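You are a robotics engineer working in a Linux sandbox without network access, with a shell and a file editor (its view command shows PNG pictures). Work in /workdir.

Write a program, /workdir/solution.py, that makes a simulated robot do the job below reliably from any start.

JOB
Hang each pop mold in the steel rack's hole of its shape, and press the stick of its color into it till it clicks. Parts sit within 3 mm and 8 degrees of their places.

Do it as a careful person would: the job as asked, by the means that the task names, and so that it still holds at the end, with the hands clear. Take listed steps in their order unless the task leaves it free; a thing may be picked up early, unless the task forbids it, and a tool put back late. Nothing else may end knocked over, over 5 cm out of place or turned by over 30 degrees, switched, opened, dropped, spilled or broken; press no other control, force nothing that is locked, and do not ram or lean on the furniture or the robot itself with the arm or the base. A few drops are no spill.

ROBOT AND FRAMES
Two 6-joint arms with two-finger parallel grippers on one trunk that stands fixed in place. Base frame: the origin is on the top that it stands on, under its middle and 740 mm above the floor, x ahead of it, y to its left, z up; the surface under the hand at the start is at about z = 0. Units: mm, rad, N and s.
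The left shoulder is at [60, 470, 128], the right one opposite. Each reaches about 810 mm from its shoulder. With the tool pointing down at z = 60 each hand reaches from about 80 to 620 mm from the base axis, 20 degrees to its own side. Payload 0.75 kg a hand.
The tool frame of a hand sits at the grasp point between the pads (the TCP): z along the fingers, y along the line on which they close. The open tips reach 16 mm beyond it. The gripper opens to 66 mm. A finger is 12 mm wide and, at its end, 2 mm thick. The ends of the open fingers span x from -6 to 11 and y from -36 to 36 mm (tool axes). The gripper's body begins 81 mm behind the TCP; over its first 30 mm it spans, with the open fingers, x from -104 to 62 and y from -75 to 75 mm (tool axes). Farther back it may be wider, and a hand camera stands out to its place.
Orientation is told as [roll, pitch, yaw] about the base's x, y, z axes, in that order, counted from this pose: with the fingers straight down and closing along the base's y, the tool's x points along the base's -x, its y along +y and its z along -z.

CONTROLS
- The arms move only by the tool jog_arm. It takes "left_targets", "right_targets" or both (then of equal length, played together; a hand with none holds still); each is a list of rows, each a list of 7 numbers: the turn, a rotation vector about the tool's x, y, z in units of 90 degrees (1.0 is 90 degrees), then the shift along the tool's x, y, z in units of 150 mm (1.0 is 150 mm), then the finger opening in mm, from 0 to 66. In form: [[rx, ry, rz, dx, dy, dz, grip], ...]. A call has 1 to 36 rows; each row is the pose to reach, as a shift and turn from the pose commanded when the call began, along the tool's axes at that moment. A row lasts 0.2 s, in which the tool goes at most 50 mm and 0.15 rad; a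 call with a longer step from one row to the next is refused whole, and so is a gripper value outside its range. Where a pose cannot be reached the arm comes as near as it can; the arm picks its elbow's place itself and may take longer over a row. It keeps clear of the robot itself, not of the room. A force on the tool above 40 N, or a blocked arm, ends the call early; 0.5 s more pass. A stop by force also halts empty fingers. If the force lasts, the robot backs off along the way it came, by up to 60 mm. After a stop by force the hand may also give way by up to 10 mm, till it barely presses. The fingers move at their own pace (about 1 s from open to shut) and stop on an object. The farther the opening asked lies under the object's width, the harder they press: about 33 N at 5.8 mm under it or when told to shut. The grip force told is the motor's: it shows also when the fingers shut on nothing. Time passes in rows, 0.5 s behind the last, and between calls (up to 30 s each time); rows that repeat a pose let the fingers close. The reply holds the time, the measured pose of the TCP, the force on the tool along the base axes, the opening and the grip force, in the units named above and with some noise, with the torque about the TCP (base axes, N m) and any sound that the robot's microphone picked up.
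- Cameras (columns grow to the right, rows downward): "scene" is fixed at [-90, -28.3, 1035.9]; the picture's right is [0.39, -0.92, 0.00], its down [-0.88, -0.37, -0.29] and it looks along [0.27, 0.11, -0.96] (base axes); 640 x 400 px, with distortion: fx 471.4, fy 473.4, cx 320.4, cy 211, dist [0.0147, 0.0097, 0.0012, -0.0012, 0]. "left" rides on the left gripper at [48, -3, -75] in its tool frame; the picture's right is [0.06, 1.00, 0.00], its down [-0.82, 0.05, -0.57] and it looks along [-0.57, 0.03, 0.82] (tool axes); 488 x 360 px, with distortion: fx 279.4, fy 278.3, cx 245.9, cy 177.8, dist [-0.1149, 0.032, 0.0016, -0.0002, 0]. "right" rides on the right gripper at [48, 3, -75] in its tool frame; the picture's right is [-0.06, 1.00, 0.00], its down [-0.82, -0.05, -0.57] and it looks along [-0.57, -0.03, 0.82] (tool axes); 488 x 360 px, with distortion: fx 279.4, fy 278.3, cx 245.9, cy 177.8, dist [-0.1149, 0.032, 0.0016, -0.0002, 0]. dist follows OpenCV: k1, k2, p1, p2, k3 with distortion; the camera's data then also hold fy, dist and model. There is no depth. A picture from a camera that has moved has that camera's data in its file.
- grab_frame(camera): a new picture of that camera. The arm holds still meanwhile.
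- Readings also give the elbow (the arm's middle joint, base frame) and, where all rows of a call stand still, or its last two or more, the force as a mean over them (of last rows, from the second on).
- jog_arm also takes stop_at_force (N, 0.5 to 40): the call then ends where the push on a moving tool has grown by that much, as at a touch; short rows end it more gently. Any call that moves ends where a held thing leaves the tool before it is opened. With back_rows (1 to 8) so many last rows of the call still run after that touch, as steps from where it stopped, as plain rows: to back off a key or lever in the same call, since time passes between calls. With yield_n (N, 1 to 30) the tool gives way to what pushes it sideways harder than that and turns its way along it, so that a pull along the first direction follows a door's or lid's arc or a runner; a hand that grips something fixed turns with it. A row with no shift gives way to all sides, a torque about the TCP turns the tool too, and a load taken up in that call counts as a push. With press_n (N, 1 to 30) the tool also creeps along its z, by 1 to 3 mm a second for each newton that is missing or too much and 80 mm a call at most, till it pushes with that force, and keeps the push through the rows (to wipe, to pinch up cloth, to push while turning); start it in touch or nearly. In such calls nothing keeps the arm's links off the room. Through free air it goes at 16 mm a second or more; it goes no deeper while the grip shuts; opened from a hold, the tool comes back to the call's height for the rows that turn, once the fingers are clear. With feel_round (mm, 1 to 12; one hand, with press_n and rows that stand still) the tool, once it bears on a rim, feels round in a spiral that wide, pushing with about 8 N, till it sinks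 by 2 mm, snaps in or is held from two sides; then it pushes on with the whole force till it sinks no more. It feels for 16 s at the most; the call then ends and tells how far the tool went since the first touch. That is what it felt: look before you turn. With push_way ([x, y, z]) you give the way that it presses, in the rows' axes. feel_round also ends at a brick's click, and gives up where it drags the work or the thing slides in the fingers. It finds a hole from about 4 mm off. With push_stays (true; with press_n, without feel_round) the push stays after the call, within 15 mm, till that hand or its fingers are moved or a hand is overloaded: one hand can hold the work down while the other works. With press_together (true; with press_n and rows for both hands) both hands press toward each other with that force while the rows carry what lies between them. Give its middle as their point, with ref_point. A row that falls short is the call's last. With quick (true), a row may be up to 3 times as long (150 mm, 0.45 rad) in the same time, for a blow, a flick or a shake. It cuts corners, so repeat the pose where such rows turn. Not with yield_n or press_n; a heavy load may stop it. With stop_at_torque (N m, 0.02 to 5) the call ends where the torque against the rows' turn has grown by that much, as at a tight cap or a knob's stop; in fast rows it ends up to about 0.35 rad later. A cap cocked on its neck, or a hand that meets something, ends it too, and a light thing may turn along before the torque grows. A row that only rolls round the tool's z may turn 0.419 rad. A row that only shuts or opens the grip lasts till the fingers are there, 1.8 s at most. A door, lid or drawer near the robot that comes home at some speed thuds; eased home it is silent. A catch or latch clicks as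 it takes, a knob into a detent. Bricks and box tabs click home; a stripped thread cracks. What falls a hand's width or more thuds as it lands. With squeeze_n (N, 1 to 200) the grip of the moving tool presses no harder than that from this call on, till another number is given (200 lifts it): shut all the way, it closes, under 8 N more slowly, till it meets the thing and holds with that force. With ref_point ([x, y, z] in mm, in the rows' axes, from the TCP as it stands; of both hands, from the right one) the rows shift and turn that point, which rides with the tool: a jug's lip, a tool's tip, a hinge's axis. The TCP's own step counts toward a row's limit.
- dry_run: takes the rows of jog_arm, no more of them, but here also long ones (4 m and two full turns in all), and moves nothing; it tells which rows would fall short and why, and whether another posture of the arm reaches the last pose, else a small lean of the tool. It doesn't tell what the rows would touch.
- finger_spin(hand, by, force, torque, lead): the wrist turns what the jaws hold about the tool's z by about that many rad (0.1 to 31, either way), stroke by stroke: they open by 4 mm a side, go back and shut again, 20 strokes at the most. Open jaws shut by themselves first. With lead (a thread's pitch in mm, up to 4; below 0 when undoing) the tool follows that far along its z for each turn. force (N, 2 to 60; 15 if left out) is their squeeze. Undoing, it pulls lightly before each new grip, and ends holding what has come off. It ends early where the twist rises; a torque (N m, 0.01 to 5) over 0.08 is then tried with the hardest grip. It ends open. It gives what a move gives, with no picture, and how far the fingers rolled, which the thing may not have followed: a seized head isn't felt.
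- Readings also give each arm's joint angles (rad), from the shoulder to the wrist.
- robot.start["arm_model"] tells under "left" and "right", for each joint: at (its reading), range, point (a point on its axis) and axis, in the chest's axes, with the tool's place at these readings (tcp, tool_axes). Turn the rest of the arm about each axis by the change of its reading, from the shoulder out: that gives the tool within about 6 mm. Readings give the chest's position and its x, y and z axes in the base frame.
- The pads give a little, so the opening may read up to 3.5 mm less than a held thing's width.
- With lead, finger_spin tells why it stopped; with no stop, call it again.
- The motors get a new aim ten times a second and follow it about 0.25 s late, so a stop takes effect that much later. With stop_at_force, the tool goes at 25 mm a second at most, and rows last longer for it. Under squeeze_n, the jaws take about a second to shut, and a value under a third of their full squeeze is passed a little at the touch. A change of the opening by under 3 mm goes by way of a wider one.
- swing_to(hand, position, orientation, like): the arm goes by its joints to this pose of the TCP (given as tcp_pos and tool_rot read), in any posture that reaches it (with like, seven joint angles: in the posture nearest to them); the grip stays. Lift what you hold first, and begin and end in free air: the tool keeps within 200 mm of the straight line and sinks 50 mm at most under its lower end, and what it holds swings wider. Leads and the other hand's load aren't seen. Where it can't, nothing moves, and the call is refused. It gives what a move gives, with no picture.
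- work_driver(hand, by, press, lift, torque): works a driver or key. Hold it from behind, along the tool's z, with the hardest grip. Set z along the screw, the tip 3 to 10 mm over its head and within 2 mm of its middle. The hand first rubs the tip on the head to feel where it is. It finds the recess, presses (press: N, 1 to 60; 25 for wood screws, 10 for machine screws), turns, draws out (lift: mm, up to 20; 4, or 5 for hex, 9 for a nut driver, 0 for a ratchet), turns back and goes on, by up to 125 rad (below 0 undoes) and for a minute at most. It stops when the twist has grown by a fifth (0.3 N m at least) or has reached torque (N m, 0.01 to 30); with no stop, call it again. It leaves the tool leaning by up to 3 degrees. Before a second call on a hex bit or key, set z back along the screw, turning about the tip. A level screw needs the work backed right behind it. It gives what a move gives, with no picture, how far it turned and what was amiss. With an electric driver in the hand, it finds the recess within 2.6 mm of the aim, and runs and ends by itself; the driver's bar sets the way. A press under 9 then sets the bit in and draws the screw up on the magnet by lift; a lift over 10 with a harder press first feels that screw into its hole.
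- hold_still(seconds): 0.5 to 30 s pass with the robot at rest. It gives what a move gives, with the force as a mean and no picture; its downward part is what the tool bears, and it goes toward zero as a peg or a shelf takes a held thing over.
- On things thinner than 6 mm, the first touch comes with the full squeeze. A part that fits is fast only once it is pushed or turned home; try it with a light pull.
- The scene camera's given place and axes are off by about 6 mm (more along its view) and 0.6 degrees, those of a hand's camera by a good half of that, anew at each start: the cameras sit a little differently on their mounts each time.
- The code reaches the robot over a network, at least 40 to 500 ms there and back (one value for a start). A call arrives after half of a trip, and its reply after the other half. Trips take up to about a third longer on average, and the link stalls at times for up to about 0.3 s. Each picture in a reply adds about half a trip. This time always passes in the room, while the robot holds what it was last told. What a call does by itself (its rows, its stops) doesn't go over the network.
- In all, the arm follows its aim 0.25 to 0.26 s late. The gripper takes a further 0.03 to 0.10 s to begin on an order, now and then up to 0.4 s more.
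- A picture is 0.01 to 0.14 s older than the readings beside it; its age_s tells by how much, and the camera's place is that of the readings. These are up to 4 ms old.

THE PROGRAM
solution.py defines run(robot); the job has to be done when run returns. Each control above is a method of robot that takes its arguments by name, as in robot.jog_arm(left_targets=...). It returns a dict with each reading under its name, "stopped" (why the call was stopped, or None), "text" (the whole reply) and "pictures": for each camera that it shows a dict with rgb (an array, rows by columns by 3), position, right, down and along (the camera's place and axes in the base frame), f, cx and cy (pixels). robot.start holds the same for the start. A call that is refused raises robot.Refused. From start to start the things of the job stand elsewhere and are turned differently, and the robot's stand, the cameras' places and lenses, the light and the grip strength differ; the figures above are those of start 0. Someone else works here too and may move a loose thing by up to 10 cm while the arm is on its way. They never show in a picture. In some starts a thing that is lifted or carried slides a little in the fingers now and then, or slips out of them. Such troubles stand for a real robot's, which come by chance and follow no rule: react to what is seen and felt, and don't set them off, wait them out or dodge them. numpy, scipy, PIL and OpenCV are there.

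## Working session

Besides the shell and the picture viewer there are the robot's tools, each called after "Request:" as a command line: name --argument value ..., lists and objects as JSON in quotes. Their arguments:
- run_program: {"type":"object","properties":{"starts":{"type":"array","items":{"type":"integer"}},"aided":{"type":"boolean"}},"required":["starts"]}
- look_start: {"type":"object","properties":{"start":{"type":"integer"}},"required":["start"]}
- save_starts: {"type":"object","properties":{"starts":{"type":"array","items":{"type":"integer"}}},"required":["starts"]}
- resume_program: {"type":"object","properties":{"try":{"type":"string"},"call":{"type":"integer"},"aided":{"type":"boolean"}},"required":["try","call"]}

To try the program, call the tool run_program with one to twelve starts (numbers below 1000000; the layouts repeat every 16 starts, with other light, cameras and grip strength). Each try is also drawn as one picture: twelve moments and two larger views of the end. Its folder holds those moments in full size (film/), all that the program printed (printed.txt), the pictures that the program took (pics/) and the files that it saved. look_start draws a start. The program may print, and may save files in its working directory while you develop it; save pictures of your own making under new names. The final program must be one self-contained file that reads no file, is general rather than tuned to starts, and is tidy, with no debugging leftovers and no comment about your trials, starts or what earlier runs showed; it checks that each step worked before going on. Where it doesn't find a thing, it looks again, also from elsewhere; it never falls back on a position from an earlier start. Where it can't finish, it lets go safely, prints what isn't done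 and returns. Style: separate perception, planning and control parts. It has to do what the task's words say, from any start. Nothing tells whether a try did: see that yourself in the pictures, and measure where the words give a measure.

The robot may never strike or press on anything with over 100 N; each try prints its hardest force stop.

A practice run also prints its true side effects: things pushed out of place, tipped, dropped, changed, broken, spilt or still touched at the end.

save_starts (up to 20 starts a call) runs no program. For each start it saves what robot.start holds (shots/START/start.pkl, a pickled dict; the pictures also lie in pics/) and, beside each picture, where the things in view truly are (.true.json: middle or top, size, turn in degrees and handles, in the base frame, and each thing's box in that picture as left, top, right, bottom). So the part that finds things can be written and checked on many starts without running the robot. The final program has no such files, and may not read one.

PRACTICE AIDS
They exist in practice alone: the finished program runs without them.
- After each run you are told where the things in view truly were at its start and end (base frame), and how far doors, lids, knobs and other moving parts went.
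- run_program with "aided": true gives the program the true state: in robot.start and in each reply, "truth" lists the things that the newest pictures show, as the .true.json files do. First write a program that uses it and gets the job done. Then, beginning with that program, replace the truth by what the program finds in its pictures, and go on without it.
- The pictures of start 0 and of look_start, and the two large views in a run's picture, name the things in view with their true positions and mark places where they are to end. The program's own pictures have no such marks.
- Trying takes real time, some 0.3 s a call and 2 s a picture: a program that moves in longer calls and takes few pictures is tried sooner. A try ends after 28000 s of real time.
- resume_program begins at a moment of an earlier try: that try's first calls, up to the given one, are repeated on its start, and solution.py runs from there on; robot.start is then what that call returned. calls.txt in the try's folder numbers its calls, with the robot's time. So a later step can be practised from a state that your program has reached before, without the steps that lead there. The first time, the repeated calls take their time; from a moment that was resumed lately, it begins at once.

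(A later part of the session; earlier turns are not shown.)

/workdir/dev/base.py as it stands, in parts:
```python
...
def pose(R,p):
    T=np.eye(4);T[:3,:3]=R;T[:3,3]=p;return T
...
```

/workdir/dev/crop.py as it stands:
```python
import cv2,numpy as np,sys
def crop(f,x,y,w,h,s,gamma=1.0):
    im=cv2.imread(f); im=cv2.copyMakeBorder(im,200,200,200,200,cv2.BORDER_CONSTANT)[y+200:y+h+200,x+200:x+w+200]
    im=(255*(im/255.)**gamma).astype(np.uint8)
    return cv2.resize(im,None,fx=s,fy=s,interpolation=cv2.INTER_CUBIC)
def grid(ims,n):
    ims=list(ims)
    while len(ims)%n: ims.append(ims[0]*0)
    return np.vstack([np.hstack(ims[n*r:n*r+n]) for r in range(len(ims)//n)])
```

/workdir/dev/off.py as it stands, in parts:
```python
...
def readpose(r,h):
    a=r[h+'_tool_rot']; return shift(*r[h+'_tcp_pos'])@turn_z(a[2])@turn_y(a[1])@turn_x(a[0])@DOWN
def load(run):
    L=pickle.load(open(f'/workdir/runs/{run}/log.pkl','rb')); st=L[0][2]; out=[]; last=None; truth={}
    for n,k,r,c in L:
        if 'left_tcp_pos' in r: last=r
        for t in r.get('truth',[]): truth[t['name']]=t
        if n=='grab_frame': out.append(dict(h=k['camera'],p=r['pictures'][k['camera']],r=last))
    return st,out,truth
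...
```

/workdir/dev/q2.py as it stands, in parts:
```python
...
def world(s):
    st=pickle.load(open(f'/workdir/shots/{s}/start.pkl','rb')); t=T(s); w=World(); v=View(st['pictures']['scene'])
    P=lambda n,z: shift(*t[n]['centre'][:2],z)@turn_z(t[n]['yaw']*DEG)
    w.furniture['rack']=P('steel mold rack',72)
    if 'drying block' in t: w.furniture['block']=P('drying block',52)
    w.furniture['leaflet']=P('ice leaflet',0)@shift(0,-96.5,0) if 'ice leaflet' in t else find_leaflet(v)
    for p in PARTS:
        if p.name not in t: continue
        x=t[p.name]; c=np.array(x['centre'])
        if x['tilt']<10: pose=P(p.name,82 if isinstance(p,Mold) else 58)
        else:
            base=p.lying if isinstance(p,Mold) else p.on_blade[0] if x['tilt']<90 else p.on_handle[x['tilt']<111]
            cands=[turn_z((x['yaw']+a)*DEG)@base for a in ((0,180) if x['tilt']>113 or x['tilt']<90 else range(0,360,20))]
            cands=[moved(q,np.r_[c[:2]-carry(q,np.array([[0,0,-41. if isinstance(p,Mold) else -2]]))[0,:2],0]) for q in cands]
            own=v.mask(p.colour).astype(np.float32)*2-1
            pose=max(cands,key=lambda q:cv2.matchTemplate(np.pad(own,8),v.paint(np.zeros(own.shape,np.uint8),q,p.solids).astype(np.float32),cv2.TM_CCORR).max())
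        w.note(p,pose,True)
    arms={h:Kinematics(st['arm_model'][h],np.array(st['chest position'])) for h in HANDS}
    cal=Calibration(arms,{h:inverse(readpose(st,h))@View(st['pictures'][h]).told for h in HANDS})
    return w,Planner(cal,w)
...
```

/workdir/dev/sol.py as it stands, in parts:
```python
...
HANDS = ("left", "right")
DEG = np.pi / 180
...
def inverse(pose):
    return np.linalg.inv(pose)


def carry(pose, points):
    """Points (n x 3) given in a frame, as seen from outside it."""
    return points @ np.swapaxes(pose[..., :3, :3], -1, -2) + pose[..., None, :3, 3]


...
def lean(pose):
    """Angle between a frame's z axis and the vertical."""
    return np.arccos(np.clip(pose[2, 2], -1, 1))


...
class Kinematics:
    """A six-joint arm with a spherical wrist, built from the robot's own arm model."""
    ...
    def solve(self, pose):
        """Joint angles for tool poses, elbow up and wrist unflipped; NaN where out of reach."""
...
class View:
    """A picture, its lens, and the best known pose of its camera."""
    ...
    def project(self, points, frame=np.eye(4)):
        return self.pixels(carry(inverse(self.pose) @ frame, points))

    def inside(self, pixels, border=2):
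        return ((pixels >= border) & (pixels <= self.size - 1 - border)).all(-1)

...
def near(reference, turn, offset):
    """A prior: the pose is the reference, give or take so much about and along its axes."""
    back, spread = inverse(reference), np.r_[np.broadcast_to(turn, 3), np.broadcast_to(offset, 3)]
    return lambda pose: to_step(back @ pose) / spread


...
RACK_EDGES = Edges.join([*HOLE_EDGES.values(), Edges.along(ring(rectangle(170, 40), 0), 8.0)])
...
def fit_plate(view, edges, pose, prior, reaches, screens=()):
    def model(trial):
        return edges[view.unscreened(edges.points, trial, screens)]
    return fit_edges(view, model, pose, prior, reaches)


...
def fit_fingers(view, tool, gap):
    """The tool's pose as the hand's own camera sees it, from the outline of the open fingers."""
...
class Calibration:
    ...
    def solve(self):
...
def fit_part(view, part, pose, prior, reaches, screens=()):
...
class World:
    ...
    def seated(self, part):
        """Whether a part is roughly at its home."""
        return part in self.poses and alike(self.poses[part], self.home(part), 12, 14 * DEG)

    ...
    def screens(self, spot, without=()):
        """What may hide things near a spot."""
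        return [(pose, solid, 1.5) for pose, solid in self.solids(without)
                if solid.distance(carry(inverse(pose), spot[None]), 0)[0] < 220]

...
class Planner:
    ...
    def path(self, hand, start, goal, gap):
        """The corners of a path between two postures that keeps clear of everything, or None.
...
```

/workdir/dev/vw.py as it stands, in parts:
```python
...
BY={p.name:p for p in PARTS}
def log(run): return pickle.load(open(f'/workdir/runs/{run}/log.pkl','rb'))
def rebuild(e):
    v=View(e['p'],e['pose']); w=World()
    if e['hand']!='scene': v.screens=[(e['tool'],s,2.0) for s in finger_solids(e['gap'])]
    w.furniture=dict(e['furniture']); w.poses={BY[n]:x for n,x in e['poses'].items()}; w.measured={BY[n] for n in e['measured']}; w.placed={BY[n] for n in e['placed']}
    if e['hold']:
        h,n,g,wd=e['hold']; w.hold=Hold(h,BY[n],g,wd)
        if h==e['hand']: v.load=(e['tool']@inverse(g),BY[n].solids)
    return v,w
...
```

```bash
cd /workdir && grep  " room " runs/010_*/say.txt; tail -qn1 runs/010_*/say.txt; ls -la runs/010_start7
```

```text
runs/010_start0/say.txt:49 room {'rack': array([197.5,  85.5]), 'block': array([ 249.6, -251.4]), 'leaflet': array([462.5,  67.1])} [-1.6  4.1  0. ] {'purple mold': (array([227.9, 351.8,  82. ]), 0), 'purple stick': (array([ 147.7, -211.5,   25.8]), 116), 'red mold': (array([128.9, 329.4,  82. ]), 0), 'red stick': (array([284.2,  23.5,  25.8]), 116), 'orange mold': (array([226.7, 454.4,  82. ]), 0), 'orange stick': (array([ 360.4, -137.9,   25.8]), 116), 'green mold': (array([397.2, 314.3,  82. ]), 0), 'green stick': (array([ 432.8, -159.2,   26.6]), 110), 'yellow mold': (array([396.6, 158.1,  82. ]), 0), 'yellow stick': (array([  20. , -225.9,   25.8]), 116)}
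runs/010_start12/say.txt:53 room {'rack': array([287.9,  54.2]), 'block': array([ 135.2, -256. ]), 'leaflet': array([531. ,  62.1]), 'carton': array([659.2, 512.8])} [-11.3  -0.5   0. ] {'purple stick': (array([335.5, 267.2,  23.9]), 63), 'red mold': (array([174.6, 308.5,  82. ]), 0), 'red stick': (array([  65.4, -277.3,   58. ]), 0), 'orange mold': (array([246.2, 380.9,  27.3]), 82), 'orange stick': (array([ 376.4, -202.3,   25.8]), 116), 'green mold': (array([303.1, 471.8,  82. ]), 0), 'green stick': (array([  42.7, -123.7,   26.6]), 110), 'yellow mold': (array([262.9, 173. ,  82. ]), 0), 'yellow stick': (array([ 346.8, -150.5,   25.8]), 116)}
runs/010_start5/say.txt:49 room {'rack': array([234.5,  28.9]), 'block': array([ 252.1, -339.9]), 'leaflet': array([463.2,  21.3]), 'carton': array([690. , 528.7])} [ 3.4 -3.9  0. ] {'purple mold': (array([ 72.1, 143.3,  82. ]), 0), 'purple stick': (array([ 207.9, -386.5,   58. ]), 0), 'red mold': (array([95.5, -9.2, 82. ]), 0), 'red stick': (array([ 409.6, -380.9,   25.8]), 116), 'orange mold': (array([372.4, 349.9,  82. ]), 0), 'orange stick': (array([-20.1, -81.4,  25.8]), 116), 'green mold': (array([227.4, 461.1,  82. ]), 0), 'green stick': (array([248.1, 519.6,  25.8]), 116), 'yellow mold': (array([203.3, 337.6,  82. ]), 0), 'yellow stick': (array([ 423.1, -593.8,   25.8]), 116)}
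runs/010_start7/say.txt:46 room {'rack': array([192.9, 176.3]), 'block': array([ 200.7, -200. ]), 'leaflet': array([496.,  46.]), 'carton': array([567.9, 542.9])} [ 0.4 -3.6  0. ] {'purple mold': (array([354.3, 262. ,  82. ]), 0), 'purple stick': (array([  28.7, -274.4,   26.6]), 110), 'red mold': (array([344.4, 160.2,  82. ]), 0), 'red stick': (array([ 157.1, -301.3,   58. ]), 0), 'orange mold': (array([332.8, 398.7,  82. ]), 0), 'orange stick': (array([ 338.2, -343.4,   25.8]), 116), 'green mold': (array([186.7, 460.3,  82. ]), 0), 'green stick': (array([405.4, 127.7,  23.9]), 63), 'yellow mold': (array([ 39.5, 203.3,  82. ]), 0), 'yellow stick': (array([378.7,  61.5,  25.8]), 116)}
1847 real 4410 cpu 356 sim 3685.2 placed 5
756 real 2064 cpu 94 sim 1442.7 placed 10
1318 real 3433 cpu 210 sim 2939.6 placed 0
1112 real 2978 cpu 120 sim 2537.9 placed 6
total 187932
drwxr-xr-x  4 agent agent      4096 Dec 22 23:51 .
drwxr-xr-x 18 agent agent      4096 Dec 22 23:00 ..
-rw-r--r--  1 agent agent     23871 Jan  1  1970 calls.txt
drwxr-xr-x  2 agent agent      4096 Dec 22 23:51 film
-rw-r--r--  1 agent agent   1266203 Jan  1  1970 film.png
-rw-r--r--  1 agent agent 190956042 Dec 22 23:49 log.pkl
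drwxr-xr-x  2 agent agent     24576 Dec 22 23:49 pics
-rw-r--r--  1 agent agent       398 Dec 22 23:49 printed.txt
-rw-r--r--  1 agent agent     16435 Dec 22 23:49 say.txt
-rw-r--r--  1 agent agent    117499 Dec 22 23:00 solution.py
```

```bash
cd /workdir && grep -v "adv\|^[0-9]* cal \|last look\|gripped\|  hold\|eased\|HEARD/STOP snap\| put \|home seen True\| room " runs/010_start5/say.txt | cut -c1-150 | head -150
```

```text
24 calibrated [232.7  27.3  72. ] [-0.   0.2  0.2  0.2 -0.   1.2  0.   0.4  0.2  1.9  2.3 -7.8  0.  -0.   0.3]
45 calibrated [234.5  28.9  72. ] [-0.3 -0.5  0.1  2.  -0.7  1.4 -0.   0.1  0.2  1.4  2.3 -1.7  0.  -0.6 -0.2]
51 found purple mold left [ 70.9 133.3  82.6] 0
53 pick purple mold left slant 0 tilt 0 50.0 to [226.  156.7  90. ] 0 True
86 seated purple mold left [0.1 0.5 0.  0.4]
89 found red mold right [ 94.  -16.9  81.9] 0
90 dry left hand would fall short: row 13, 14, 15, 16, 17, 18 (row 13: the arm would meet the other arm; short by 4.0 mm and 0.0 rad; no clear posture
91 pick red mold left slant 0 tilt 0 50.0 to [230.   93.2  90.3] 0 True
121 seated red mold left [0.1 0.3 0.  0.8]
123 found orange mold left [364.  332.8  79.9] 0
125 pick orange mold left slant 0 tilt 0 50.0 to [234.4  29.4  90.5] 0 True
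158 seated orange mold left [0.2 0.3 0.  1.1]
160 found green mold left [222.  444.3  81.6] 0
162 pick green mold left slant 0 tilt 0 50.0 to [239.  -35.4  90.4] 0 True
195 seated green mold left [1.  0.5 0.  1.3]
198 found yellow mold left [197.4 320.2  81.2] 0
200 pick yellow mold left slant 28 tilt 28 50.0 to [242.1 -98.4  90.5] 0 True
219 SETBACK yellow mold Setback('the yellow mold met something on its way down')
241 seated yellow mold left [1.5 0.6 0.  0.1]
245 found purple stick right [ 206.5 -386.7   58.5] 0
247 pick purple stick right slant 36 tilt 36 12.6 to [224.6 154.9  90.9] 0 True
284   pre-press [ 0.  -1.   3.6] [-1.0, -2.4, -2.3]
285   press 8 False [ 1.   0.7 -1.5] [2.3, 4.0, 9.6] snap None
291 seated purple stick right [1.3 2.4 0.  0.6]
293 found red stick right [ 404.7 -381.3   25.8] 117
295 pick red stick right slant 33 tilt 84 21.6 to [  40.  -210.    23.9] 63 False
322 found red stick right [  38.7 -210.9   23.7] 63
323 dry left hand would fall short: row 15, 16, 17, 18 (row 15: the arm would meet the other arm; short by 59.0 mm and 0.105 rad; another posture of t
324 pick red stick left slant 43 tilt 20 21.6 to [229.5  91.1  91. ] 0 True
357   pre-press [ 1.1 -1.7  3.7] [1.5, -0.6, 1.6]
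358   press 8 False [ 0.3 -0.7 -2.4] [0.0, 2.0, 11.4] snap None
364 seated red stick left [0.8 2.4 0.1 9.2]
364 SETBACK red stick Impasse('the red stick has clicked, but was not seen in its place')
367 found orange stick right [-19.2 -87.4  25.2] 118
368 dry right hand would fall short: row 7, 8, 9, 10, 11, 12, 13, 14, 15, 16, 17, 18 (row 7: the arm would meet the robot's body; short by 6.0 mm and 
370 dry left hand would fall short: row 11, 12, 13, 14, 15, 16, 17, 18 (row 11: the arm would meet the other arm; short by 55.0 mm and 0.209 rad; no c
371 pick orange stick left slant 34 tilt 84 21.6 to [265.  345.   23.9] 63 False
372 SETBACK orange stick Setback('there is no free path for the left arm')
374 found orange stick right [-19.3 -87.2  25.2] 118
375 dry right hand would fall short: row 7, 8, 9, 10, 11, 12, 13, 14, 15, 16, 17, 18 (row 7: the arm would meet the robot's body; short by 5.0 mm and 
377 dry left hand would fall short: row 11, 12, 13, 14, 15, 16, 17, 18 (row 11: the arm would meet the other arm; short by 59.0 mm and 0.227 rad; no c
378 pick orange stick left slant 34 tilt 84 21.6 to [265.  345.   23.9] 63 False
379 SETBACK orange stick Setback('there is no free path for the left arm')
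381 found orange stick right [-19.3 -87.4  25.2] 118
382 dry right hand would fall short: row 7, 8, 9, 10, 11, 12, 13, 14, 15, 16, 17, 18 (row 7: the arm would meet the robot's body; short by 6.0 mm and 
384 dry left hand would fall short: row 11, 12, 13, 14, 15, 16, 17, 18 (row 11: the arm would meet the other arm; short by 61.0 mm and 0.244 rad; no c
385 pick orange stick left slant 34 tilt 84 21.6 to [265.  345.   23.9] 63 False
386 SETBACK orange stick Setback('there is no free path for the left arm')
388 found orange stick right [-19.5 -88.5  25.2] 117
389 dry right hand would fall short: row 7, 8, 9, 10, 11, 12, 13, 14, 15, 16, 17, 18 (row 7: the arm would meet the robot's body; short by 6.0 mm and 
391 dry left hand would fall short: row 11, 12, 13, 14, 15, 16, 17, 18 (row 11: the arm would meet the other arm; short by 15.0 mm and 0.017 rad; no c
392 pick orange stick left slant 45 tilt 72 21.6 to [325.  345.   23.9] 63 False
393 SETBACK orange stick Setback('there is no free path for the left arm')
395 found orange stick right [-19.8 -88.1  25.2] 118
396 dry right hand would fall short: row 7, 8, 9, 10, 11, 12, 13, 14, 15, 16, 17, 18 (row 7: the arm would meet the robot's body; short by 6.0 mm and 
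398 dry left hand would fall short: row 11, 12, 13, 14, 15, 16, 17, 18 (row 11: the arm would meet the other arm; short by 58.0 mm and 0.227 rad; no c
399 pick orange stick left slant 34 tilt 84 21.6 to [265.  345.   23.9] 63 False
400 SETBACK orange stick Setback('there is no free path for the left arm')
402 found orange stick right [-19.3 -87.4  25.2] 118
403 dry right hand would fall short: row 7, 8, 9, 10, 11, 12, 13, 14, 15, 16, 17, 18 (row 7: the arm would meet the robot's body; short by 6.0 mm and 
405 dry left hand would fall short: row 11, 12, 13, 14, 15, 16, 17, 18 (row 11: the arm would meet the other arm; short by 57.0 mm and 0.227 rad; no c
406 pick orange stick left slant 34 tilt 84 21.6 to [265.  345.   23.9] 63 False
407 SETBACK orange stick Setback('there is no free path for the left arm')
409 found orange stick right [-19.3 -87.8  25.2] 118
410 dry right hand would fall short: row 7, 8, 9, 10, 11, 12, 13, 14, 15, 16, 17, 18 (row 7: the arm would meet the robot's body; short by 6.0 mm and 
412 dry left hand would fall short: row 11, 12, 13, 14, 15, 16, 17, 18 (row 11: the arm would meet the other arm; short by 61.0 mm and 0.244 rad; no c
414 dry right hand would fall short: row 7, 8, 9, 10, 11, 12, 13, 14, 15, 16, 17, 18 (row 7: the arm would meet the robot's body; short by 6.0 mm and 
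417 pick orange stick right slant 14 tilt 132 11.8 to [  85.  -195.    25.8] 116 False
446 found orange stick right [  85.  -194.    25.4] 117
448 pick orange stick right slant 21 tilt 96 21.6 to [  40.  -225.    23.9] 63 False
474 found orange stick right [  39.1 -226.7   23.9] 64
476 pick orange stick right slant 44 tilt 20 21.6 to [234.5  27.1  91.6] 0 True
513   pre-press [0.3 1.2 3.6] [2.0, 9.1, 1.0]
514   press 8 False [0.8 1.4 1.8] [1.0, 6.7, 10.3] snap None
520 seated orange stick right [1.5 1.8 0.  3.2]
522 found green stick right [ 350.2 -105.5   26.2] 112
524 pick green stick right slant 28 tilt 84 2.8 to [  85.  -135.    24.8] 68 False
550 found green stick right [  83.6 -132.1   24.6] 67
552 pick green stick right slant 47 tilt 20 12.6 to [239.4 -37.5  91.8] 0 True
590   pre-press [-0.7 -0.6  3.6] [-2.1, -2.1, -0.2]
591   press 8 False [ 0.5  2.5 -1.2] [-1.1, -2.6, 11.2] snap None
597 seated green stick right [3.2 3.2 0.1 0.1]
597 SETBACK green stick Impasse('the green stick has clicked, but was not seen in its place')
599 found yellow stick right [ 421.8 -590.    25.8] 118
601 pick yellow stick right slant 22 tilt 96 21.6 to [  40.  -225.    23.9] 63 False
626 found yellow stick right [  42.2 -224.6   23.6] 63
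628 pick yellow stick right slant 43 tilt 20 21.6 to [243.8 -98.9  90.8] 0 True
652   pre-press [-0.2 -0.2  2.1] [-0.6, -3.4, -0.3]
653   press 8 False [ 0.8  1.4 -1.6] [-0.5, -0.3, 12.9] snap None
659 seated yellow stick right [0.5 2.8 0.1 3. ]
661 seated purple stick right [1.3 2.5 0.1 4.1]
661 not seated red mold
664 refind rack (np.float64(10.869151070067947), np.float64(0.014267549291764551))
664 not seated red mold
665 refind rack (np.float64(1.5397110114401447), np.float64(0.0023884387948274236))
667 seated orange stick right [1.5 0.1 0.1 3.9]
667 not seated green mold
669 refind rack (np.float64(29.515056794649723), np.float64(0.0017069597231527032))
669 not seated green mold
670 refind rack (np.float64(15.153077395147443), np.float64(0.008008565566318002))
672 seated yellow stick right [0.5 0.  0.  4.2]
672 not seated red mold
674 refind rack (np.float64(11.496389349160879), np.float64(0.0027308014535500982))
674 not seated red mold
675 refind rack (np.float64(0.5626458166196769), np.float64(0.0019222459809975431))
675 not found red mold [233.3 104.5  89.7]
736 SETBACK red mold Impasse('the red mold was not found')
736 not seated green mold
738 refind rack (np.float64(18.487641835095047), np.float64(0.0009194228643654102))
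738 not seated green mold
739 refind rack (np.float64(1.3704865385661698), np.float64(0.006767501038910108))
739 not found green mold [241.2  -6.6  89.8]
757 not found green mold [ 265.6 -853.2   27.3]
761 not found green mold [ 263.6 -789.8   27.3]
778 not found green mold [ 269.  -119.3   27.3]
789 not found green mold [ 309.2 -155.6   27.3]
839 SETBACK green mold Impasse('the green mold was not found')
848 not found red mold [187.9  32.8  27.3]
872 not found red mold [126.1   8.6  27.3]
925 SETBACK red mold Impasse('the red mold was not found')
989 SETBACK green mold Impasse('the green mold was not found')
1000 not seated purple stick
1002 refind rack (np.float64(2.491656982998165), np.float64(0.0047960338586487995))
1011 not seated orange stick
1013 refind rack (np.float64(2.4384137296389943), np.float64(0.008016727827372831))
1022 not seated yellow stick
1024 refind rack (np.float64(4.715624778449799), np.float64(0.012409016447458843))
1087 SETBACK red mold Impasse('the red mold was not found')
1091 not found green mold [ 275.6 -813.3   27.3]
1130 not found green mold [ 253.2 -859.3   27.3]
1136 REACH ["left hand out of reach, approached as far as the arm can: row 24 (row 24: the arm would meet the robot's body; short by 6.0 mm and 0.0 ra
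1151 SETBACK green mold Impasse('the green mold was not found')
1215 SETBACK red mold Impasse('the red mold was not found')
1279 SETBACK green mold Impasse('the green mold was not found')
1290 not seated purple stick
1292 refind rack (np.float64(3.7946327019972363), np.float64(0.009497154621712627))
1292 SETBACK purple stick Impasse('the purple stick has clicked, but was not seen in its place')
1301 not seated orange stick
1303 refind rack (np.float64(2.775966978578648), np.float64(0.010715795490232386))
1303 SETBACK orange stick Impasse('the orange stick has clicked, but was not seen in its place')
1312 not seated yellow stick
1314 refind rack (np.float64(3.2801556919793353), np.float64(0.007524514518820289))
1314 SETBACK yellow stick Impasse('the yellow stick has clicked, but was not seen in its place')
1314 not seated purple mold
1315 refind rack (np.float64(3.208659193018827), np.float64(0.008867284733000472))
1315 not seated orange mold
1316 refind rack (np.float64(3.599079921622308), np.float64(0.00916731372879909))
1316 not seated yellow mold
1317 refind rack (np.float64(3.7871484944389437), np.float64(0.011240836893100731))
1318 real 3433 cpu 210 sim 2939.6 placed 0
```

```bash
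cd /workdir && grep -v "adv\|^[0-9]* cal \|last look\|gripped\|  hold\|eased\|HEARD/STOP snap\| put \|home seen True\| room " runs/010_start0/say.txt | cut -c1-150 | awk '$1<1000'; df -h /workdir | tail -1
```

```text
22 calibrated [201.9  88.   72. ] [-0.   1.   0.  -3.6  0.2  2.9 -0.2  0.1 -0.   2.1 -1.2 -7.   0.  -0.   0.8]
45 calibrated [197.5  85.5  72. ] [ 0.1  0.3 -0.3  1.1 -1.5 -2.3 -0.2 -0.2 -0.1 -2.6  1.5 -4.1  0.   0.6  0.3]
51 found purple mold left [227.2 351.3  82.5] 0
53 pick purple mold left slant 0 tilt 0 50.0 to [144.6 -31.1  90. ] 0 True
90 seated purple mold left [0.5 1.3 0.  0. ]
92 found red mold left [128.3 327.2  83.9] 0
94 pick red mold left slant 28 tilt 28 50.0 to [170.9  27.5  90.6] 0 True
123 seated red mold left [0.9 0.8 0.1 2.2]
125 found orange mold left [226.6 452.6  82.5] 0
127 pick orange mold left slant 0 tilt 0 50.0 to [197.6  85.7  90.5] 0 True
154 seated orange mold left [0.8 0.9 0.  0.1]
156 found green mold left [394.2 315.4  79.4] 0
158 pick green mold left slant 0 tilt 0 50.0 to [223.6 143.5  90. ] 0 True
187 seated green mold left [0.8 0.7 0.  0.8]
189 found yellow mold left [392.4 157.1  79.2] 0
191 pick yellow mold left slant 0 tilt 0 50.0 to [250.  202.1  89.6] 0 True
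224 seated yellow mold left [1.1 0.3 0.  0.2]
227 found purple stick right [ 145.5 -210.6   25.4] 117
229 pick purple stick right slant 1 tilt 116 11.8 to [ 415.  -300.    25.8] 116 False
247 SETBACK purple stick Setback('the purple stick met something on its way down')
262 found purple stick right [ 416.  -300.2   25.3] 117
264 pick purple stick right slant 21 tilt 96 21.6 to [ 280.  -450.    23.9] 63 False
289 found purple stick right [ 281.2 -449.2   20.2] 62
291 pick purple stick right slant 42 tilt 20 21.6 to [145.5 -31.3  91. ] 0 True
321   pre-press [0.2 0.7 2.9] [0.1, -1.5, 0.6]
322   press 8 False [ 0.1  0.8 -1.4] [-0.3, -5.6, 9.1] snap None
328 seated purple stick right [3.1 6.7 2.2 3.3]
328 SETBACK purple stick Impasse('the purple stick has clicked, but was not seen in its place')
332 found red stick left [282.7  23.9  25.2] 117
334 pick red stick left slant 1 tilt 116 11.8 to [550.  390.   25.8] 116 False
364 found red stick left [546.6 388.5  12.9] 107
366 pick red stick left slant 7 tilt 100 11.8 to [340.    0.   25.8] 116 False
395 found red stick left [547.1 389.3  16.7] 116
397 pick red stick left slant 0 tilt 116 11.8 to [550.  390.   25.8] 116 False
423 found red stick left [546.4 388.   13.5] 110
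425 pick red stick left slant 6 tilt 116 11.8 to [550.  390.   25.8] 116 False
446 SETBACK red stick Setback('the red stick met something on its way down')
453 SETBACK red stick Setback('the red stick met something on its way down')
455 lay down red stick [ 40.  240.   25.8]
466 found red stick left [ 39.9 240.   25.7] 117
468 pick red stick left slant 1 tilt 116 11.8 to [550.  390.   25.8] 116 False
486 SETBACK red stick Setback('the red stick met something on its way down')
506 found red stick left [355.3  60.1  20.8] 117
508 pick red stick left slant 1 tilt 116 11.8 to [550.  420.   25.8] 116 False
544 found red stick left [547.  390.7  16.4] 116
546 pick red stick left slant 0 tilt 116 11.8 to [550.  390.   25.8] 116 False
562 SETBACK red stick Setback('the red stick met something on its way down')
564 lay down red stick [ 40.  240.   25.8]
579 found orange stick right [ 358.7 -137.4   25.5] 116
581 pick orange stick right slant 20 tilt 96 21.6 to [355.   60.   23.9] 63 False
591 SETBACK orange stick Setback('the fingers did not get round the orange stick')
593 found orange stick right [ 358.4 -137.3   25.4] 116
594 dry left hand would fall short: row 15, 16, 17, 18 (row 15: the arm would meet the other arm; short by 51.0 mm and 0.07 rad; no clear posture reac
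595 pick orange stick left slant 32 tilt 84 21.6 to [355.  315.   23.9] 63 False
626 found orange stick left [358.3 316.9  18.3] 62
628 pick orange stick left slant 42 tilt 20 21.6 to [197.3  85.6  90.7] 0 True
659   pre-press [-0.9 -0.2  2.7] [-0.3, 1.1, -1.3]
660   press 8 False [ 1.2 -1.1 -1.5] [-1.7, 2.9, 11.2] snap None
666 seated orange stick left [1.2 1.1 0.  3.6]
669 found green stick right [ 430.  -159.8   23. ] 112
671 pick green stick right slant 12 tilt 100 2.8 to [355.  -45.   24.8] 68 False
700 found green stick right [ 354.3 -435.    17.9] 110
702 pick green stick right slant 26 tilt 84 2.8 to [355.  -45.   24.8] 68 False
730 found green stick right [ 352.1 -434.6   22.4] 112
732 pick green stick right slant 16 tilt 96 12.6 to [325.    0.   24.8] 68 False
757 found green stick right [356.8 -46.4  24.5] 67
759 pick green stick left slant 47 tilt 20 12.6 to [224.1 144.2  90.5] 0 True
794   pre-press [ 0.1 -1.   2.8] [-0.3, 0.3, -0.2]
795   press 8 False [ 0.5 -1.7 -2.7] [-0.6, -2.5, 12.3] snap None
801 seated green stick left [1.2 2.7 0.  0.4]
804 found yellow stick right [  17.8 -224.4   25.5] 117
806 pick yellow stick right slant 21 tilt 96 21.6 to [355.   60.   23.9] 63 False
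835 found yellow stick left [354.5  58.5  19.3] 62
837 pick yellow stick left slant 42 tilt 20 21.6 to [249.5 202.5  90.1] 0 True
868   pre-press [0.2 0.4 2.7] [1.2, -1.2, -0.1]
869   press 8 False [ 0.4 -0.4 -1.7] [1.1, -0.9, 10.6] snap None
875 seated yellow stick left [ 0.6  1.6  0.1 10.9]
875 SETBACK yellow stick Impasse('the yellow stick has clicked, but was not seen in its place')
884 not seated purple mold
886 refind rack (np.float64(1.096466233139323), np.float64(0.004434191901013356))
888 seated red mold left [0.9 2.3 0.  0.9]
890 seated orange stick left [ 1.2  1.3  0.1 12.2]
892 seated green stick left [0.4 1.6 0.1 1.6]
892 not seated yellow mold
894 refind rack (np.float64(1.4898373720855145), np.float64(0.004885934388894777))
903 not seated purple mold
905 refind rack (np.float64(1.4734938301585636), np.float64(0.004418240867036145))
908 not found purple mold [144.3 -30.6  90.9]
975 SETBACK purple mold Impasse('the purple mold was not found')
975 not seated yellow mold
977 refind rack (np.float64(1.6796497479295274), np.float64(0.005696184390056503))
977 not found yellow mold [250.2 201.7  89.8]
/dev/vda        252G  3.0G   79G   4% /
```

```bash
cd /workdir/dev && cat off.py | head -40; cat > slim.py <<'EOF'
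# list views of a run
from vw import *
d=log(sys.argv[1]); a,b=int(sys.argv[2]),int(sys.argv[3])
for e in d['views']:
    if a<=e['n']<=b: print(e['n'],e['hand'],np.round(e['pose'][:3,3]),e['hold'] and e['hold'][1])
EOF
python3 vw.py 010_start0 328 875 890 666
```

```text
# offline helpers: calibrate a logged run with the program's own classes
import sys,pickle,time; sys.path.insert(0,'/workdir/dev')
from sol import *
from crop import grid
np.set_printoptions(precision=2,suppress=True,linewidth=200)
def readpose(r,h):
    a=r[h+'_tool_rot']; return shift(*r[h+'_tcp_pos'])@turn_z(a[2])@turn_y(a[1])@turn_x(a[0])@DOWN
def load(run):
    L=pickle.load(open(f'/workdir/runs/{run}/log.pkl','rb')); st=L[0][2]; out=[]; last=None; truth={}
    for n,k,r,c in L:
        if 'left_tcp_pos' in r: last=r
        for t in r.get('truth',[]): truth[t['name']]=t
        if n=='grab_frame': out.append(dict(h=k['camera'],p=r['pictures'][k['camera']],r=last))
    return st,out,truth
def mkcal(st):
    arms={h:Kinematics(st['arm_model'][h],np.array(st['chest position'])) for h in HANDS}
    seats={h:inverse(readpose(st,h))@View(st['pictures'][h]).told for h in HANDS}
    for h in HANDS: seats[h][:3,3]=[48,-3*arms[h].side,-74.6]
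    cal=Calibration(arms,seats)
    for h in HANDS:
        v=View(st['pictures'][h]); f=fit_fingers(v,v.pose@inverse(seats[h]),st[h+'_finger_gap']); cal.add_fingers(h,v.pose,f)
    cal.solve(); return cal
def mkview(cal,it):
    h=it['h']; v=View(it['p'])
    if h=='scene': return v
    v.q=np.array(it['r'][h+'_joint angles'])[Kinematics.JOINTS]; v.read=v.told@inverse(cal.seats[h])
    v.tool=cal.tool(h,v.q,v.read); v.pose=v.tool@cal.seat(h); v.screens=[(v.tool,s,1.5) for s in finger_solids(it['r'][h+'_finger_gap'])]
    return v
def show(v,s=1):
    im=np.clip(v.rgb[...,::-1]**0.8*190,0,255).astype(np.uint8); return cv2.resize(im,None,fx=s,fy=s,interpolation=cv2.INTER_CUBIC)
def dots(im,px,s=1,c=(0,0,255),r=1):
    for u in px: cv2.circle(im,tuple(np.round((u+.5)*s-.5).astype(int)),r,c,-1)
```

View /workdir/view/a.png

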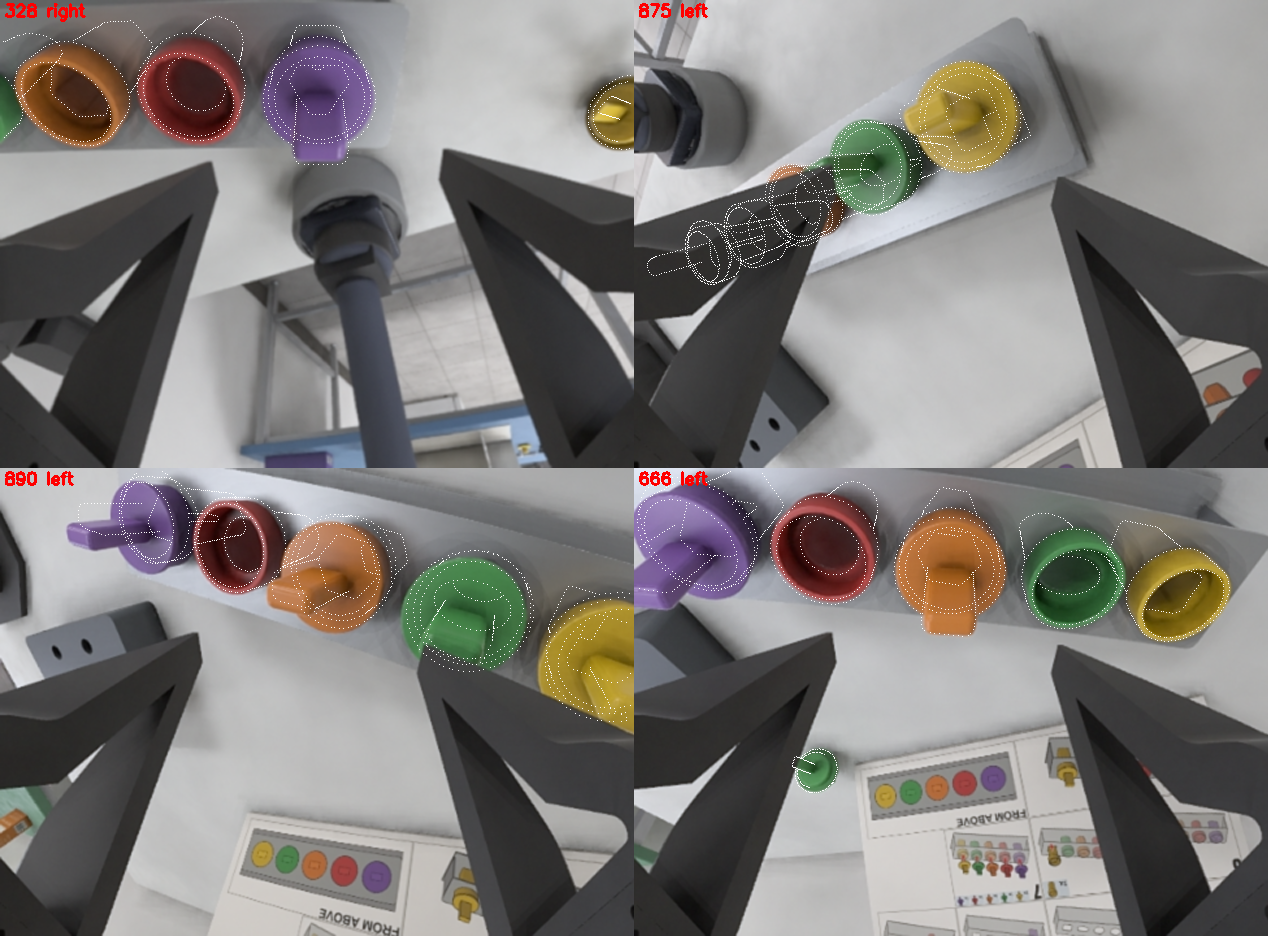

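```bash
cd /workdir && awk '$1>=330 && $1<=470' runs/010_start0/say.txt | cut -c1-150; cd dev; python3 vw.py 010_start0 364 395 700 626
```

```text
332 found red stick left [282.7  23.9  25.2] 117
334 pick red stick left slant 1 tilt 116 11.8 to [550.  390.   25.8] 116 False
336   last look [-1.2  0.   9.5  0.6  0.2 -0.2]
339     adv 0.89 [-0.5  0.2  0.8] 0.87
341     adv 1.97 [-0.1  0.3  2. ] 1.02
344     adv -0.35 [ 0.5 -0.3 -0.5] 0.58
346   gripped 10.9
348   hold 10.9 [ 0.4  0.6 -0.1 -0.2  0.1  1.4]
349 put red stick [550.  390.   25.8] False
352   hold 10.9 [ 0.2 -0.5  0.1  0.1  0.1 -0.2]
354     adv -3.64 [-0.2 -0.3 -3.4] 1.86
355     adv 2.85 [ 0.1 -0.6  2.8] 1.48
357     adv 1.5 [-1.   0.5  1.3] 1.25
359     adv 0.16 [ 0.4 -0.  -0.1] 0.61
364 found red stick left [546.6 388.5  12.9] 107
366 pick red stick left slant 7 tilt 100 11.8 to [340.    0.   25.8] 116 False
368   last look [10.3 -0.5 -3.7  0.7  4.4  0.8]
371     adv 0.96 [0.3 0.6 0.8] 0.73
373     adv -0.28 [-0.9 -1.7 -0.3] 2.01
376     adv -1.03 [-0.2 -0.6 -1.4] 0.93
378   gripped 8.9
380   hold 8.9 [ 0.2 -8.4 -0.1  3.1 -0.1 -7.3]
381 put red stick [550.  390.   25.8] False
384   hold 9.0 [ 0.1 -0.1  0.   0.1  0.  -0.1]
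385     adv 1.61 [ 1.7 -0.8  1.6] 2.17
386     adv -0.6 [-0.1 -0.2 -0.6] 0.38
387     adv 0.36 [ 1.6 -0.8  0.4] 1.95
390     adv 0.16 [ 0.4 -0.7  0.8] 1.15
395 found red stick left [547.1 389.3  16.7] 116
397 pick red stick left slant 0 tilt 116 11.8 to [550.  390.   25.8] 116 False
399   last look [ 0.4 -0.1  0.  -0.   0.6 -0.2]
401     adv -1.82 [ 0.2  0.3 -1.8] 0.99
404     adv 2.53 [ 1.3 -0.6  1.8] 1.81
406     adv 0.33 [-0.2 -0.4  0.3] 0.63
408   gripped 10.5
410   hold 10.5 [ 0.4 -0.  -0.4  0.3  0.1 -0.8]
411 put red stick [550.  390.   25.8] False
413   hold 10.5 [ 0.3 -0.1  0.2  0.   0.  -0.1]
414     adv 0.41 [-0.5 -1.1  0.4] 1.24
415     adv 0.96 [0.  0.1 1. ] 0.51
416     adv -0.9 [ 1.   0.2 -0.9] 1.24
418     adv -1.72 [0.6 0.4 1. ] 0.85
423 found red stick left [546.4 388.   13.5] 110
425 pick red stick left slant 6 tilt 116 11.8 to [550.  390.   25.8] 116 False
427   last look [ -0.1  -9.5 168.5   0.4   4.2   0.2]
430     adv -5.32 [-0.2 -0.2 -1.2] 0.73
432     adv -0.07 [-0.8  0.3  0. ] 1.04
437     adv 1.99 [ 0.2  0.3 -0.5] 0.68
439   gripped 10.9
441   hold 10.9 [ 0.3 -5.6 -0.8  3.2  0.2 -4.5]
442 put red stick [490.  420.   25.8] False
444   hold 10.9 [-0.1  0.1  0.1 -0.  -0.1 -0.1]
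445     adv 3.79 [ 0.8 -0.2  3.8] 2.11
446 SETBACK red stick Setback('the red stick met something on its way down')
448   hold 10.9 [-0. -0.  0.  0. -0.  0.]
449 put red stick [490.  420.   25.8] False
451   hold 10.9 [-0. -0.  0.  0. -0. -0.]
452     adv 5.48 [ 2.4 -0.7  5.5] 3.94
453 SETBACK red stick Setback('the red stick met something on its way down')
455   hold 10.9 [-0.1 -0.1 -0.   0.  -0.   0. ]
455 lay down red stick [ 40.  240.   25.8]
458     adv -0.31 [ 0.1  0.5 -0.3] 0.34
459     adv -0.36 [ 0.6 -0.4 -0.4] 0.77
460     adv -0.82 [-0.5  0.7 -0.8] 1.03
461     adv 1.51 [-0.5 -0.7  1.5] 1.17
466 found red stick left [ 39.9 240.   25.7] 117
468 pick red stick left slant 1 tilt 116 11.8 to [550.  390.   25.8] 116 False
470   last look [ 0.5  0.   0.   0.1  0.  -0.1]
```

View /workdir/view/a.png

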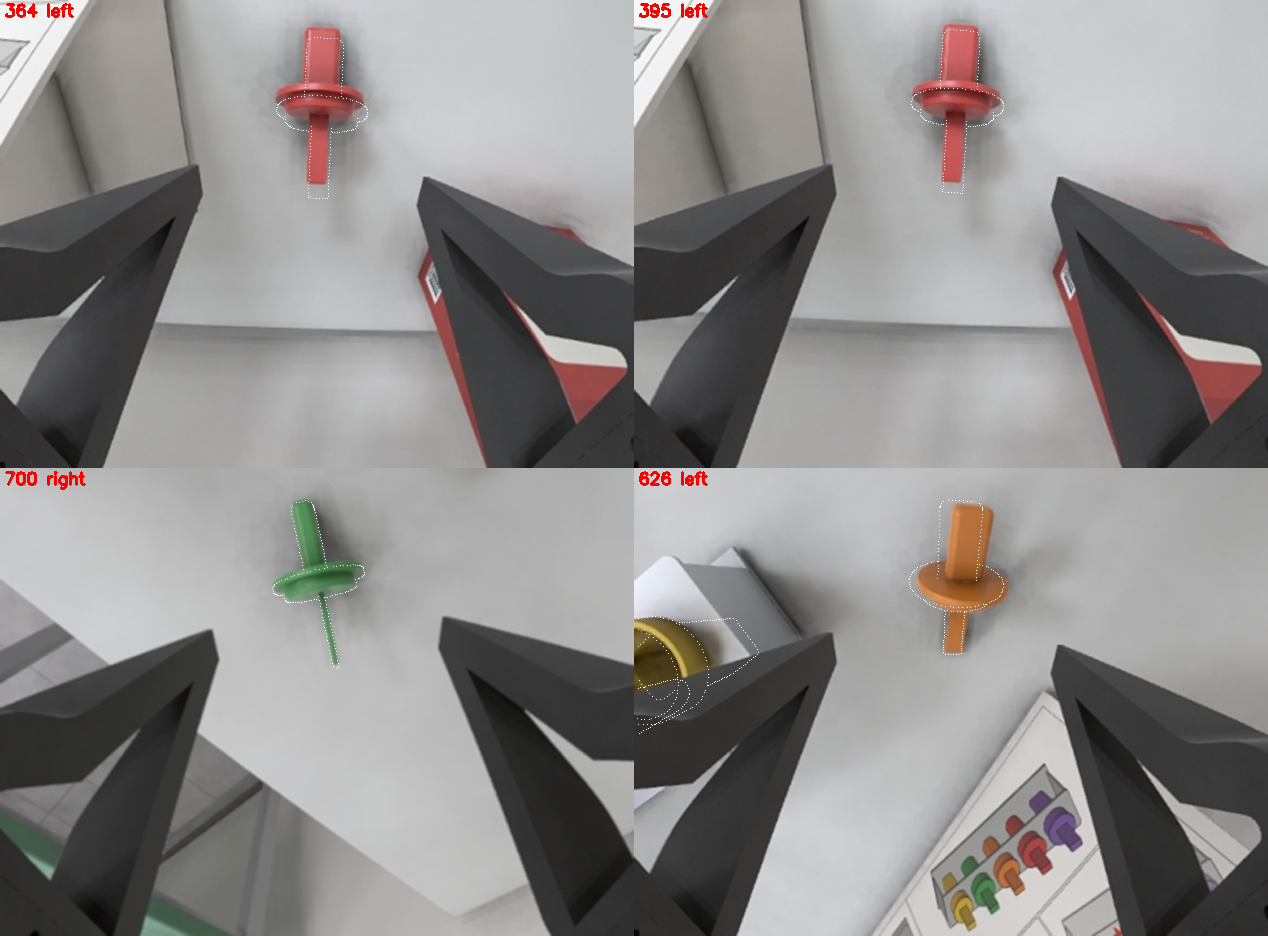

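```bash
cd /workdir/dev && cat > k1.py <<'EOF'
# gather sightings from a logged run
from vw import *
run=sys.argv[1]; d=log(run); L=d['log']; st=d['start']
arms={h:Kinematics(st['arm_model'][h],np.array(st['chest position'])) for h in HANDS}
out=[]; V={e['n']:e for e in d['views']}; last=st; prev={h:None for h in HANDS}; way={h:np.zeros(6) for h in HANDS}
for n,(name,k,r) in enumerate(L,1):
    if 'left_tcp_pos' in r and name!='grab_frame':
        last=r
        for h in HANDS:
            q=arms[h].solve(readpose(r,h))
            if prev[h] is not None: way[h]=np.where(np.abs(q-prev[h])>0.004,np.sign(q-prev[h]),way[h])
            prev[h]=q
    if n not in V or V[n]['hand']=='scene' or n>int(sys.argv[2]): continue
    e=V[n]; h=e['hand']; v,w=rebuild(e); q=arms[h].solve(readpose(last,h)); truth={t['name']:t for t in r.get('truth',[])}
    base=dict(n=n,hand=h,q=q,way=way[h].copy(),held=bool(e['hold'] and e['hold'][0]==h))
    rack=w.furniture['rack']
    if np.linalg.norm(rack[:3,3]-v.pose[:3,3])<400:
        f=fit_plate(v,RACK_EDGES,rack,near(rack,3*DEG,12),(12,8,6,4,3,2,2),w.screens(rack[:3,3],['rack']))
        if f.quality>0.72 and f.support>70: out.append(dict(base,name='rack',rel=inverse(v.pose)@f.pose,info=f.information,truth=truth.get('steel mold rack'),pose=f.pose,quality=f.quality))
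    for p,x in w.poses.items():
        if w.seated(p) or np.linalg.norm(x[:3,3]-v.pose[:3,3])>300 or not v.inside(v.project(p.hull,x)).all() or carry(inverse(v.pose),x[None,:3,3])[0,2]<30: continue
        f=fit_part(v,p,x,near(x,8*DEG,12.0),(12,8,6,4,3,2,2),w.screens(x[:3,3],[p]))
        if f.quality>0.6 and f.share>0.8: out.append(dict(base,name=p.name,rel=inverse(v.pose)@f.pose,info=f.information,truth=truth.get(p.name.replace(' ',' pop ')),pose=f.pose,quality=f.quality))
fing={}
for h in HANDS:
    v=View(st['pictures'][h]); f=fit_fingers(v,readpose(st,h),st[h+'_finger_gap']); fing[h]=(v.pose,f)
st={k:v for k,v in st.items() if k!='pictures'}
pickle.dump(dict(s=out,start=st,errors=d['errors'],seats=d['seats'],fing=fing),open(f'sight_{run}.pkl','wb'))
print(run,len(out),sum(s['name']=='rack' for s in out))
EOF
(python3 k1.py 010_start0 880; python3 k1.py 010_start12 800) & (python3 k1.py 010_start5 660; python3 k1.py 010_start7 580); wait; python3 - <<'EOF'
import sys; sys.path.insert(0,'/workdir/dev')
from vw import *
d=pickle.load(open('/workdir/dev/sight_010_start0.pkl','rb'))
for s in d['s']:
    if s['name']!='rack':
        p=BY[s['name']]; low=min(carry(s['pose'],so.corners)[:,2].min() for so in p.solids)
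        print(s['n'],s['hand'],s['name'],s['pose'][:2,3],'low %.1f'%low,'dist %.0f'%np.linalg.norm(s['rel'][:3,3]),'lean %.0f'%(lean(s['pose'])/DEG),'q %.2f'%s['quality'],s['truth'] and s['truth']['middle'])
EOF
```

```text
010_start5 68 25
010_start0 72 17
010_start7 61 18
010_start12 81 28Traceback (most recent call last):
  File "<stdin>", line 7, in <module>
KeyError: 'middle'
```

```bash
cd /workdir/dev && python3 - <<'EOF'
from vw import *
d=pickle.load(open('/workdir/dev/sight_010_start0.pkl','rb'))
print([s['truth'] for s in d['s'] if s['name']!='rack'][3])
for s in d['s']:
    if s['name']!='rack':
        p=BY[s['name']]; low=min(carry(s['pose'],so.corners)[:,2].min() for so in p.solids)
        print(s['n'],s['hand'],s['name'],s['pose'][:2,3],'low %.1f'%low,'dist %.0f'%np.linalg.norm(s['rel'][:3,3]),'lean %.0f'%(lean(s['pose'])/DEG),'q %.2f'%s['quality'],s['truth'] and list(s['truth'].values())[1])
EOF
```

```text
{'name': 'green pop mold', 'centre': [394.0, 310.0, 41.0], 'size': [50.0, 50.0, 82.0], 'yaw': -98.0, 'tilt': 0, 'foot_top_z': [0.0, 82.0]}
51 left purple mold [227.33 351.28] low 0.3 dist 185 lean 1 q 0.93 [228.0, 348.0, 41.0]
51 left green mold [394.03 315.75] low -3.7 dist 251 lean 0 q 0.63 [394.0, 310.0, 41.0]
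55 left purple mold [226.78 351.81] low -0.3 dist 162 lean 1 q 0.84 [228.0, 348.0, 41.0]
55 left green mold [393.85 315.95] low -4.0 dist 270 lean 1 q 0.84 [394.0, 310.0, 41.0]
57 left purple mold [226.92 351.51] low -0.7 dist 120 lean 1 q 0.75 [228.0, 348.0, 41.0]
57 left green mold [393.87 315.75] low -4.3 dist 247 lean 1 q 0.83 [394.0, 310.0, 41.0]
64 left green mold [393.58 316.17] low -4.4 dist 280 lean 1 q 0.85 [394.0, 310.0, 41.0]
69 left red stick [283.92  23.44] low -3.3 dist 289 lean 116 q 0.84 [283.0, 20.0, 27.0]
90 left red stick [284.14  23.65] low -3.0 dist 286 lean 116 q 0.86 [283.0, 20.0, 27.0]
92 left red mold [128.39 327.11] low 1.4 dist 185 lean 1 q 0.83 [129.0, 326.0, 41.0]
96 left red mold [128.57 327.88] low 1.5 dist 160 lean 1 q 0.93 [129.0, 326.0, 41.0]
98 left red mold [128.66 327.63] low 1.5 dist 119 lean 1 q 0.93 [129.0, 326.0, 41.0]
104 left orange mold [226.04 452.46] low -0.3 dist 243 lean 1 q 0.82 [227.0, 449.0, 41.0]
110 left red stick [283.8   23.24] low -3.6 dist 278 lean 116 q 0.83 [283.0, 20.0, 27.0]
123 left red stick [283.76  23.74] low -3.4 dist 233 lean 116 q 0.87 [283.0, 20.0, 27.0]
125 left orange mold [226.54 452.73] low -0.8 dist 183 lean 2 q 0.71 [227.0, 449.0, 41.0]
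129 left orange mold [225.3  453.64] low -0.6 dist 162 lean 1 q 0.71 [227.0, 449.0, 41.0]
131 left orange mold [225.59 452.99] low -0.8 dist 120 lean 1 q 0.68 [227.0, 449.0, 41.0]
131 left green mold [395.41 314.03] low -6.0 dist 293 lean 2 q 0.79 [394.0, 310.0, 41.0]
156 left green mold [394.37 315.38] low -2.7 dist 180 lean 1 q 0.93 [394.0, 310.0, 41.0]
160 left green mold [394.08 315.93] low -3.6 dist 159 lean 1 q 0.83 [394.0, 310.0, 41.0]
163 left green mold [394.23 315.76] low -3.7 dist 121 lean 1 q 0.75 [394.0, 310.0, 41.0]
187 left red stick [283.52  22.15] low -3.9 dist 288 lean 116 q 0.84 [283.0, 20.0, 27.0]
189 left yellow mold [392.55 157.18] low -4.3 dist 141 lean 2 q 0.71 [392.0, 152.0, 41.0]
194 left yellow mold [392.81 157.54] low -2.7 dist 161 lean 1 q 0.75 [392.0, 152.0, 41.0]
197 left yellow mold [392.53 157.5 ] low -3.0 dist 121 lean 1 q 0.77 [392.0, 152.0, 41.0]
227 right purple stick [ 145.45 -210.65] low -2.6 dist 219 lean 117 q 0.80 [140.0, -215.0, 27.0]
231 right purple stick [ 145.8  -210.16] low -1.0 dist 191 lean 118 q 0.78 [140.0, -215.0, 27.0]
262 right purple stick [ 416.36 -299.92] low -2.4 dist 224 lean 117 q 0.82 [409.0, -306.0, 27.0]
289 right purple stick [ 280.99 -449.08] low -3.7 dist 223 lean 62 q 0.70 [273.0, -452.0, 23.0]
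294 right purple stick [ 280.26 -448.88] low -6.2 dist 180 lean 61 q 0.78 [273.0, -452.0, 23.0]
297 right purple stick [ 280.48 -449.14] low -5.1 dist 137 lean 61 q 0.76 [273.0, -452.0, 23.0]
332 left red stick [282.64  22.99] low -2.6 dist 215 lean 116 q 0.83 [283.0, 20.0, 27.0]
364 left red stick [544.51 388.41] low -8.9 dist 234 lean 116 q 0.88 [548.0, 382.0, 27.0]
395 left red stick [547.1  389.29] low -9.2 dist 233 lean 116 q 0.87 [550.0, 383.0, 27.0]
423 left red stick [544.89 388.07] low -9.0 dist 232 lean 116 q 0.86 [548.0, 381.0, 27.0]
466 left red stick [ 39.84 240.16] low 0.7 dist 222 lean 117 q 0.92 [40.0, 237.0, 27.0]
506 left red stick [355.29  60.11] low -4.9 dist 227 lean 117 q 0.87 [354.0, 55.0, 27.0]
544 left red stick [547.01 390.7 ] low -9.6 dist 236 lean 116 q 0.86 [551.0, 384.0, 27.0]
579 right orange stick [ 359.13 -137.05] low -2.8 dist 212 lean 117 q 0.80 [356.0, -143.0, 27.0]
593 right orange stick [ 358.36 -137.32] low -3.1 dist 222 lean 116 q 0.80 [356.0, -143.0, 27.0]
600 left orange stick [ 358.52 -138.25] low -3.3 dist 179 lean 114 q 0.84 [356.0, -143.0, 27.0]
626 left orange stick [358.33 316.89] low -6.3 dist 225 lean 62 q 0.82 [360.0, 310.0, 23.0]
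631 left orange stick [358.42 316.43] low -4.8 dist 179 lean 63 q 0.86 [360.0, 310.0, 23.0]
635 left orange stick [358.35 316.34] low -5.1 dist 141 lean 62 q 0.85 [360.0, 310.0, 23.0]
669 right green stick [ 430.01 -159.84] low -3.4 dist 217 lean 112 q 0.81 [424.0, -165.0, 27.0]
700 right green stick [ 354.29 -434.92] low -10.1 dist 230 lean 109 q 0.62 [349.0, -439.0, 27.0]
705 right green stick [ 354.03 -434.01] low -3.1 dist 166 lean 112 q 0.75 [349.0, -439.0, 27.0]
730 right green stick [ 352.09 -434.62] low -4.0 dist 223 lean 112 q 0.76 [344.0, -438.0, 27.0]
765 left green stick [356.   -46.18] low -2.9 dist 188 lean 68 q 0.91 [353.0, -53.0, 24.0]
768 left green stick [356.07 -45.98] low -2.8 dist 147 lean 68 q 0.82 [353.0, -53.0, 24.0]
804 right yellow stick [  17.84 -224.44] low -0.8 dist 216 lean 117 q 0.78 [16.0, -225.0, 27.0]
835 left yellow stick [354.47  58.55] low -5.5 dist 221 lean 62 q 0.84 [352.0, 53.0, 23.0]
840 left yellow stick [354.14  58.46] low -3.8 dist 187 lean 63 q 0.91 [352.0, 53.0, 23.0]
843 left yellow stick [353.44  58.69] low -3.8 dist 147 lean 62 q 0.75 [352.0, 53.0, 23.0]
```

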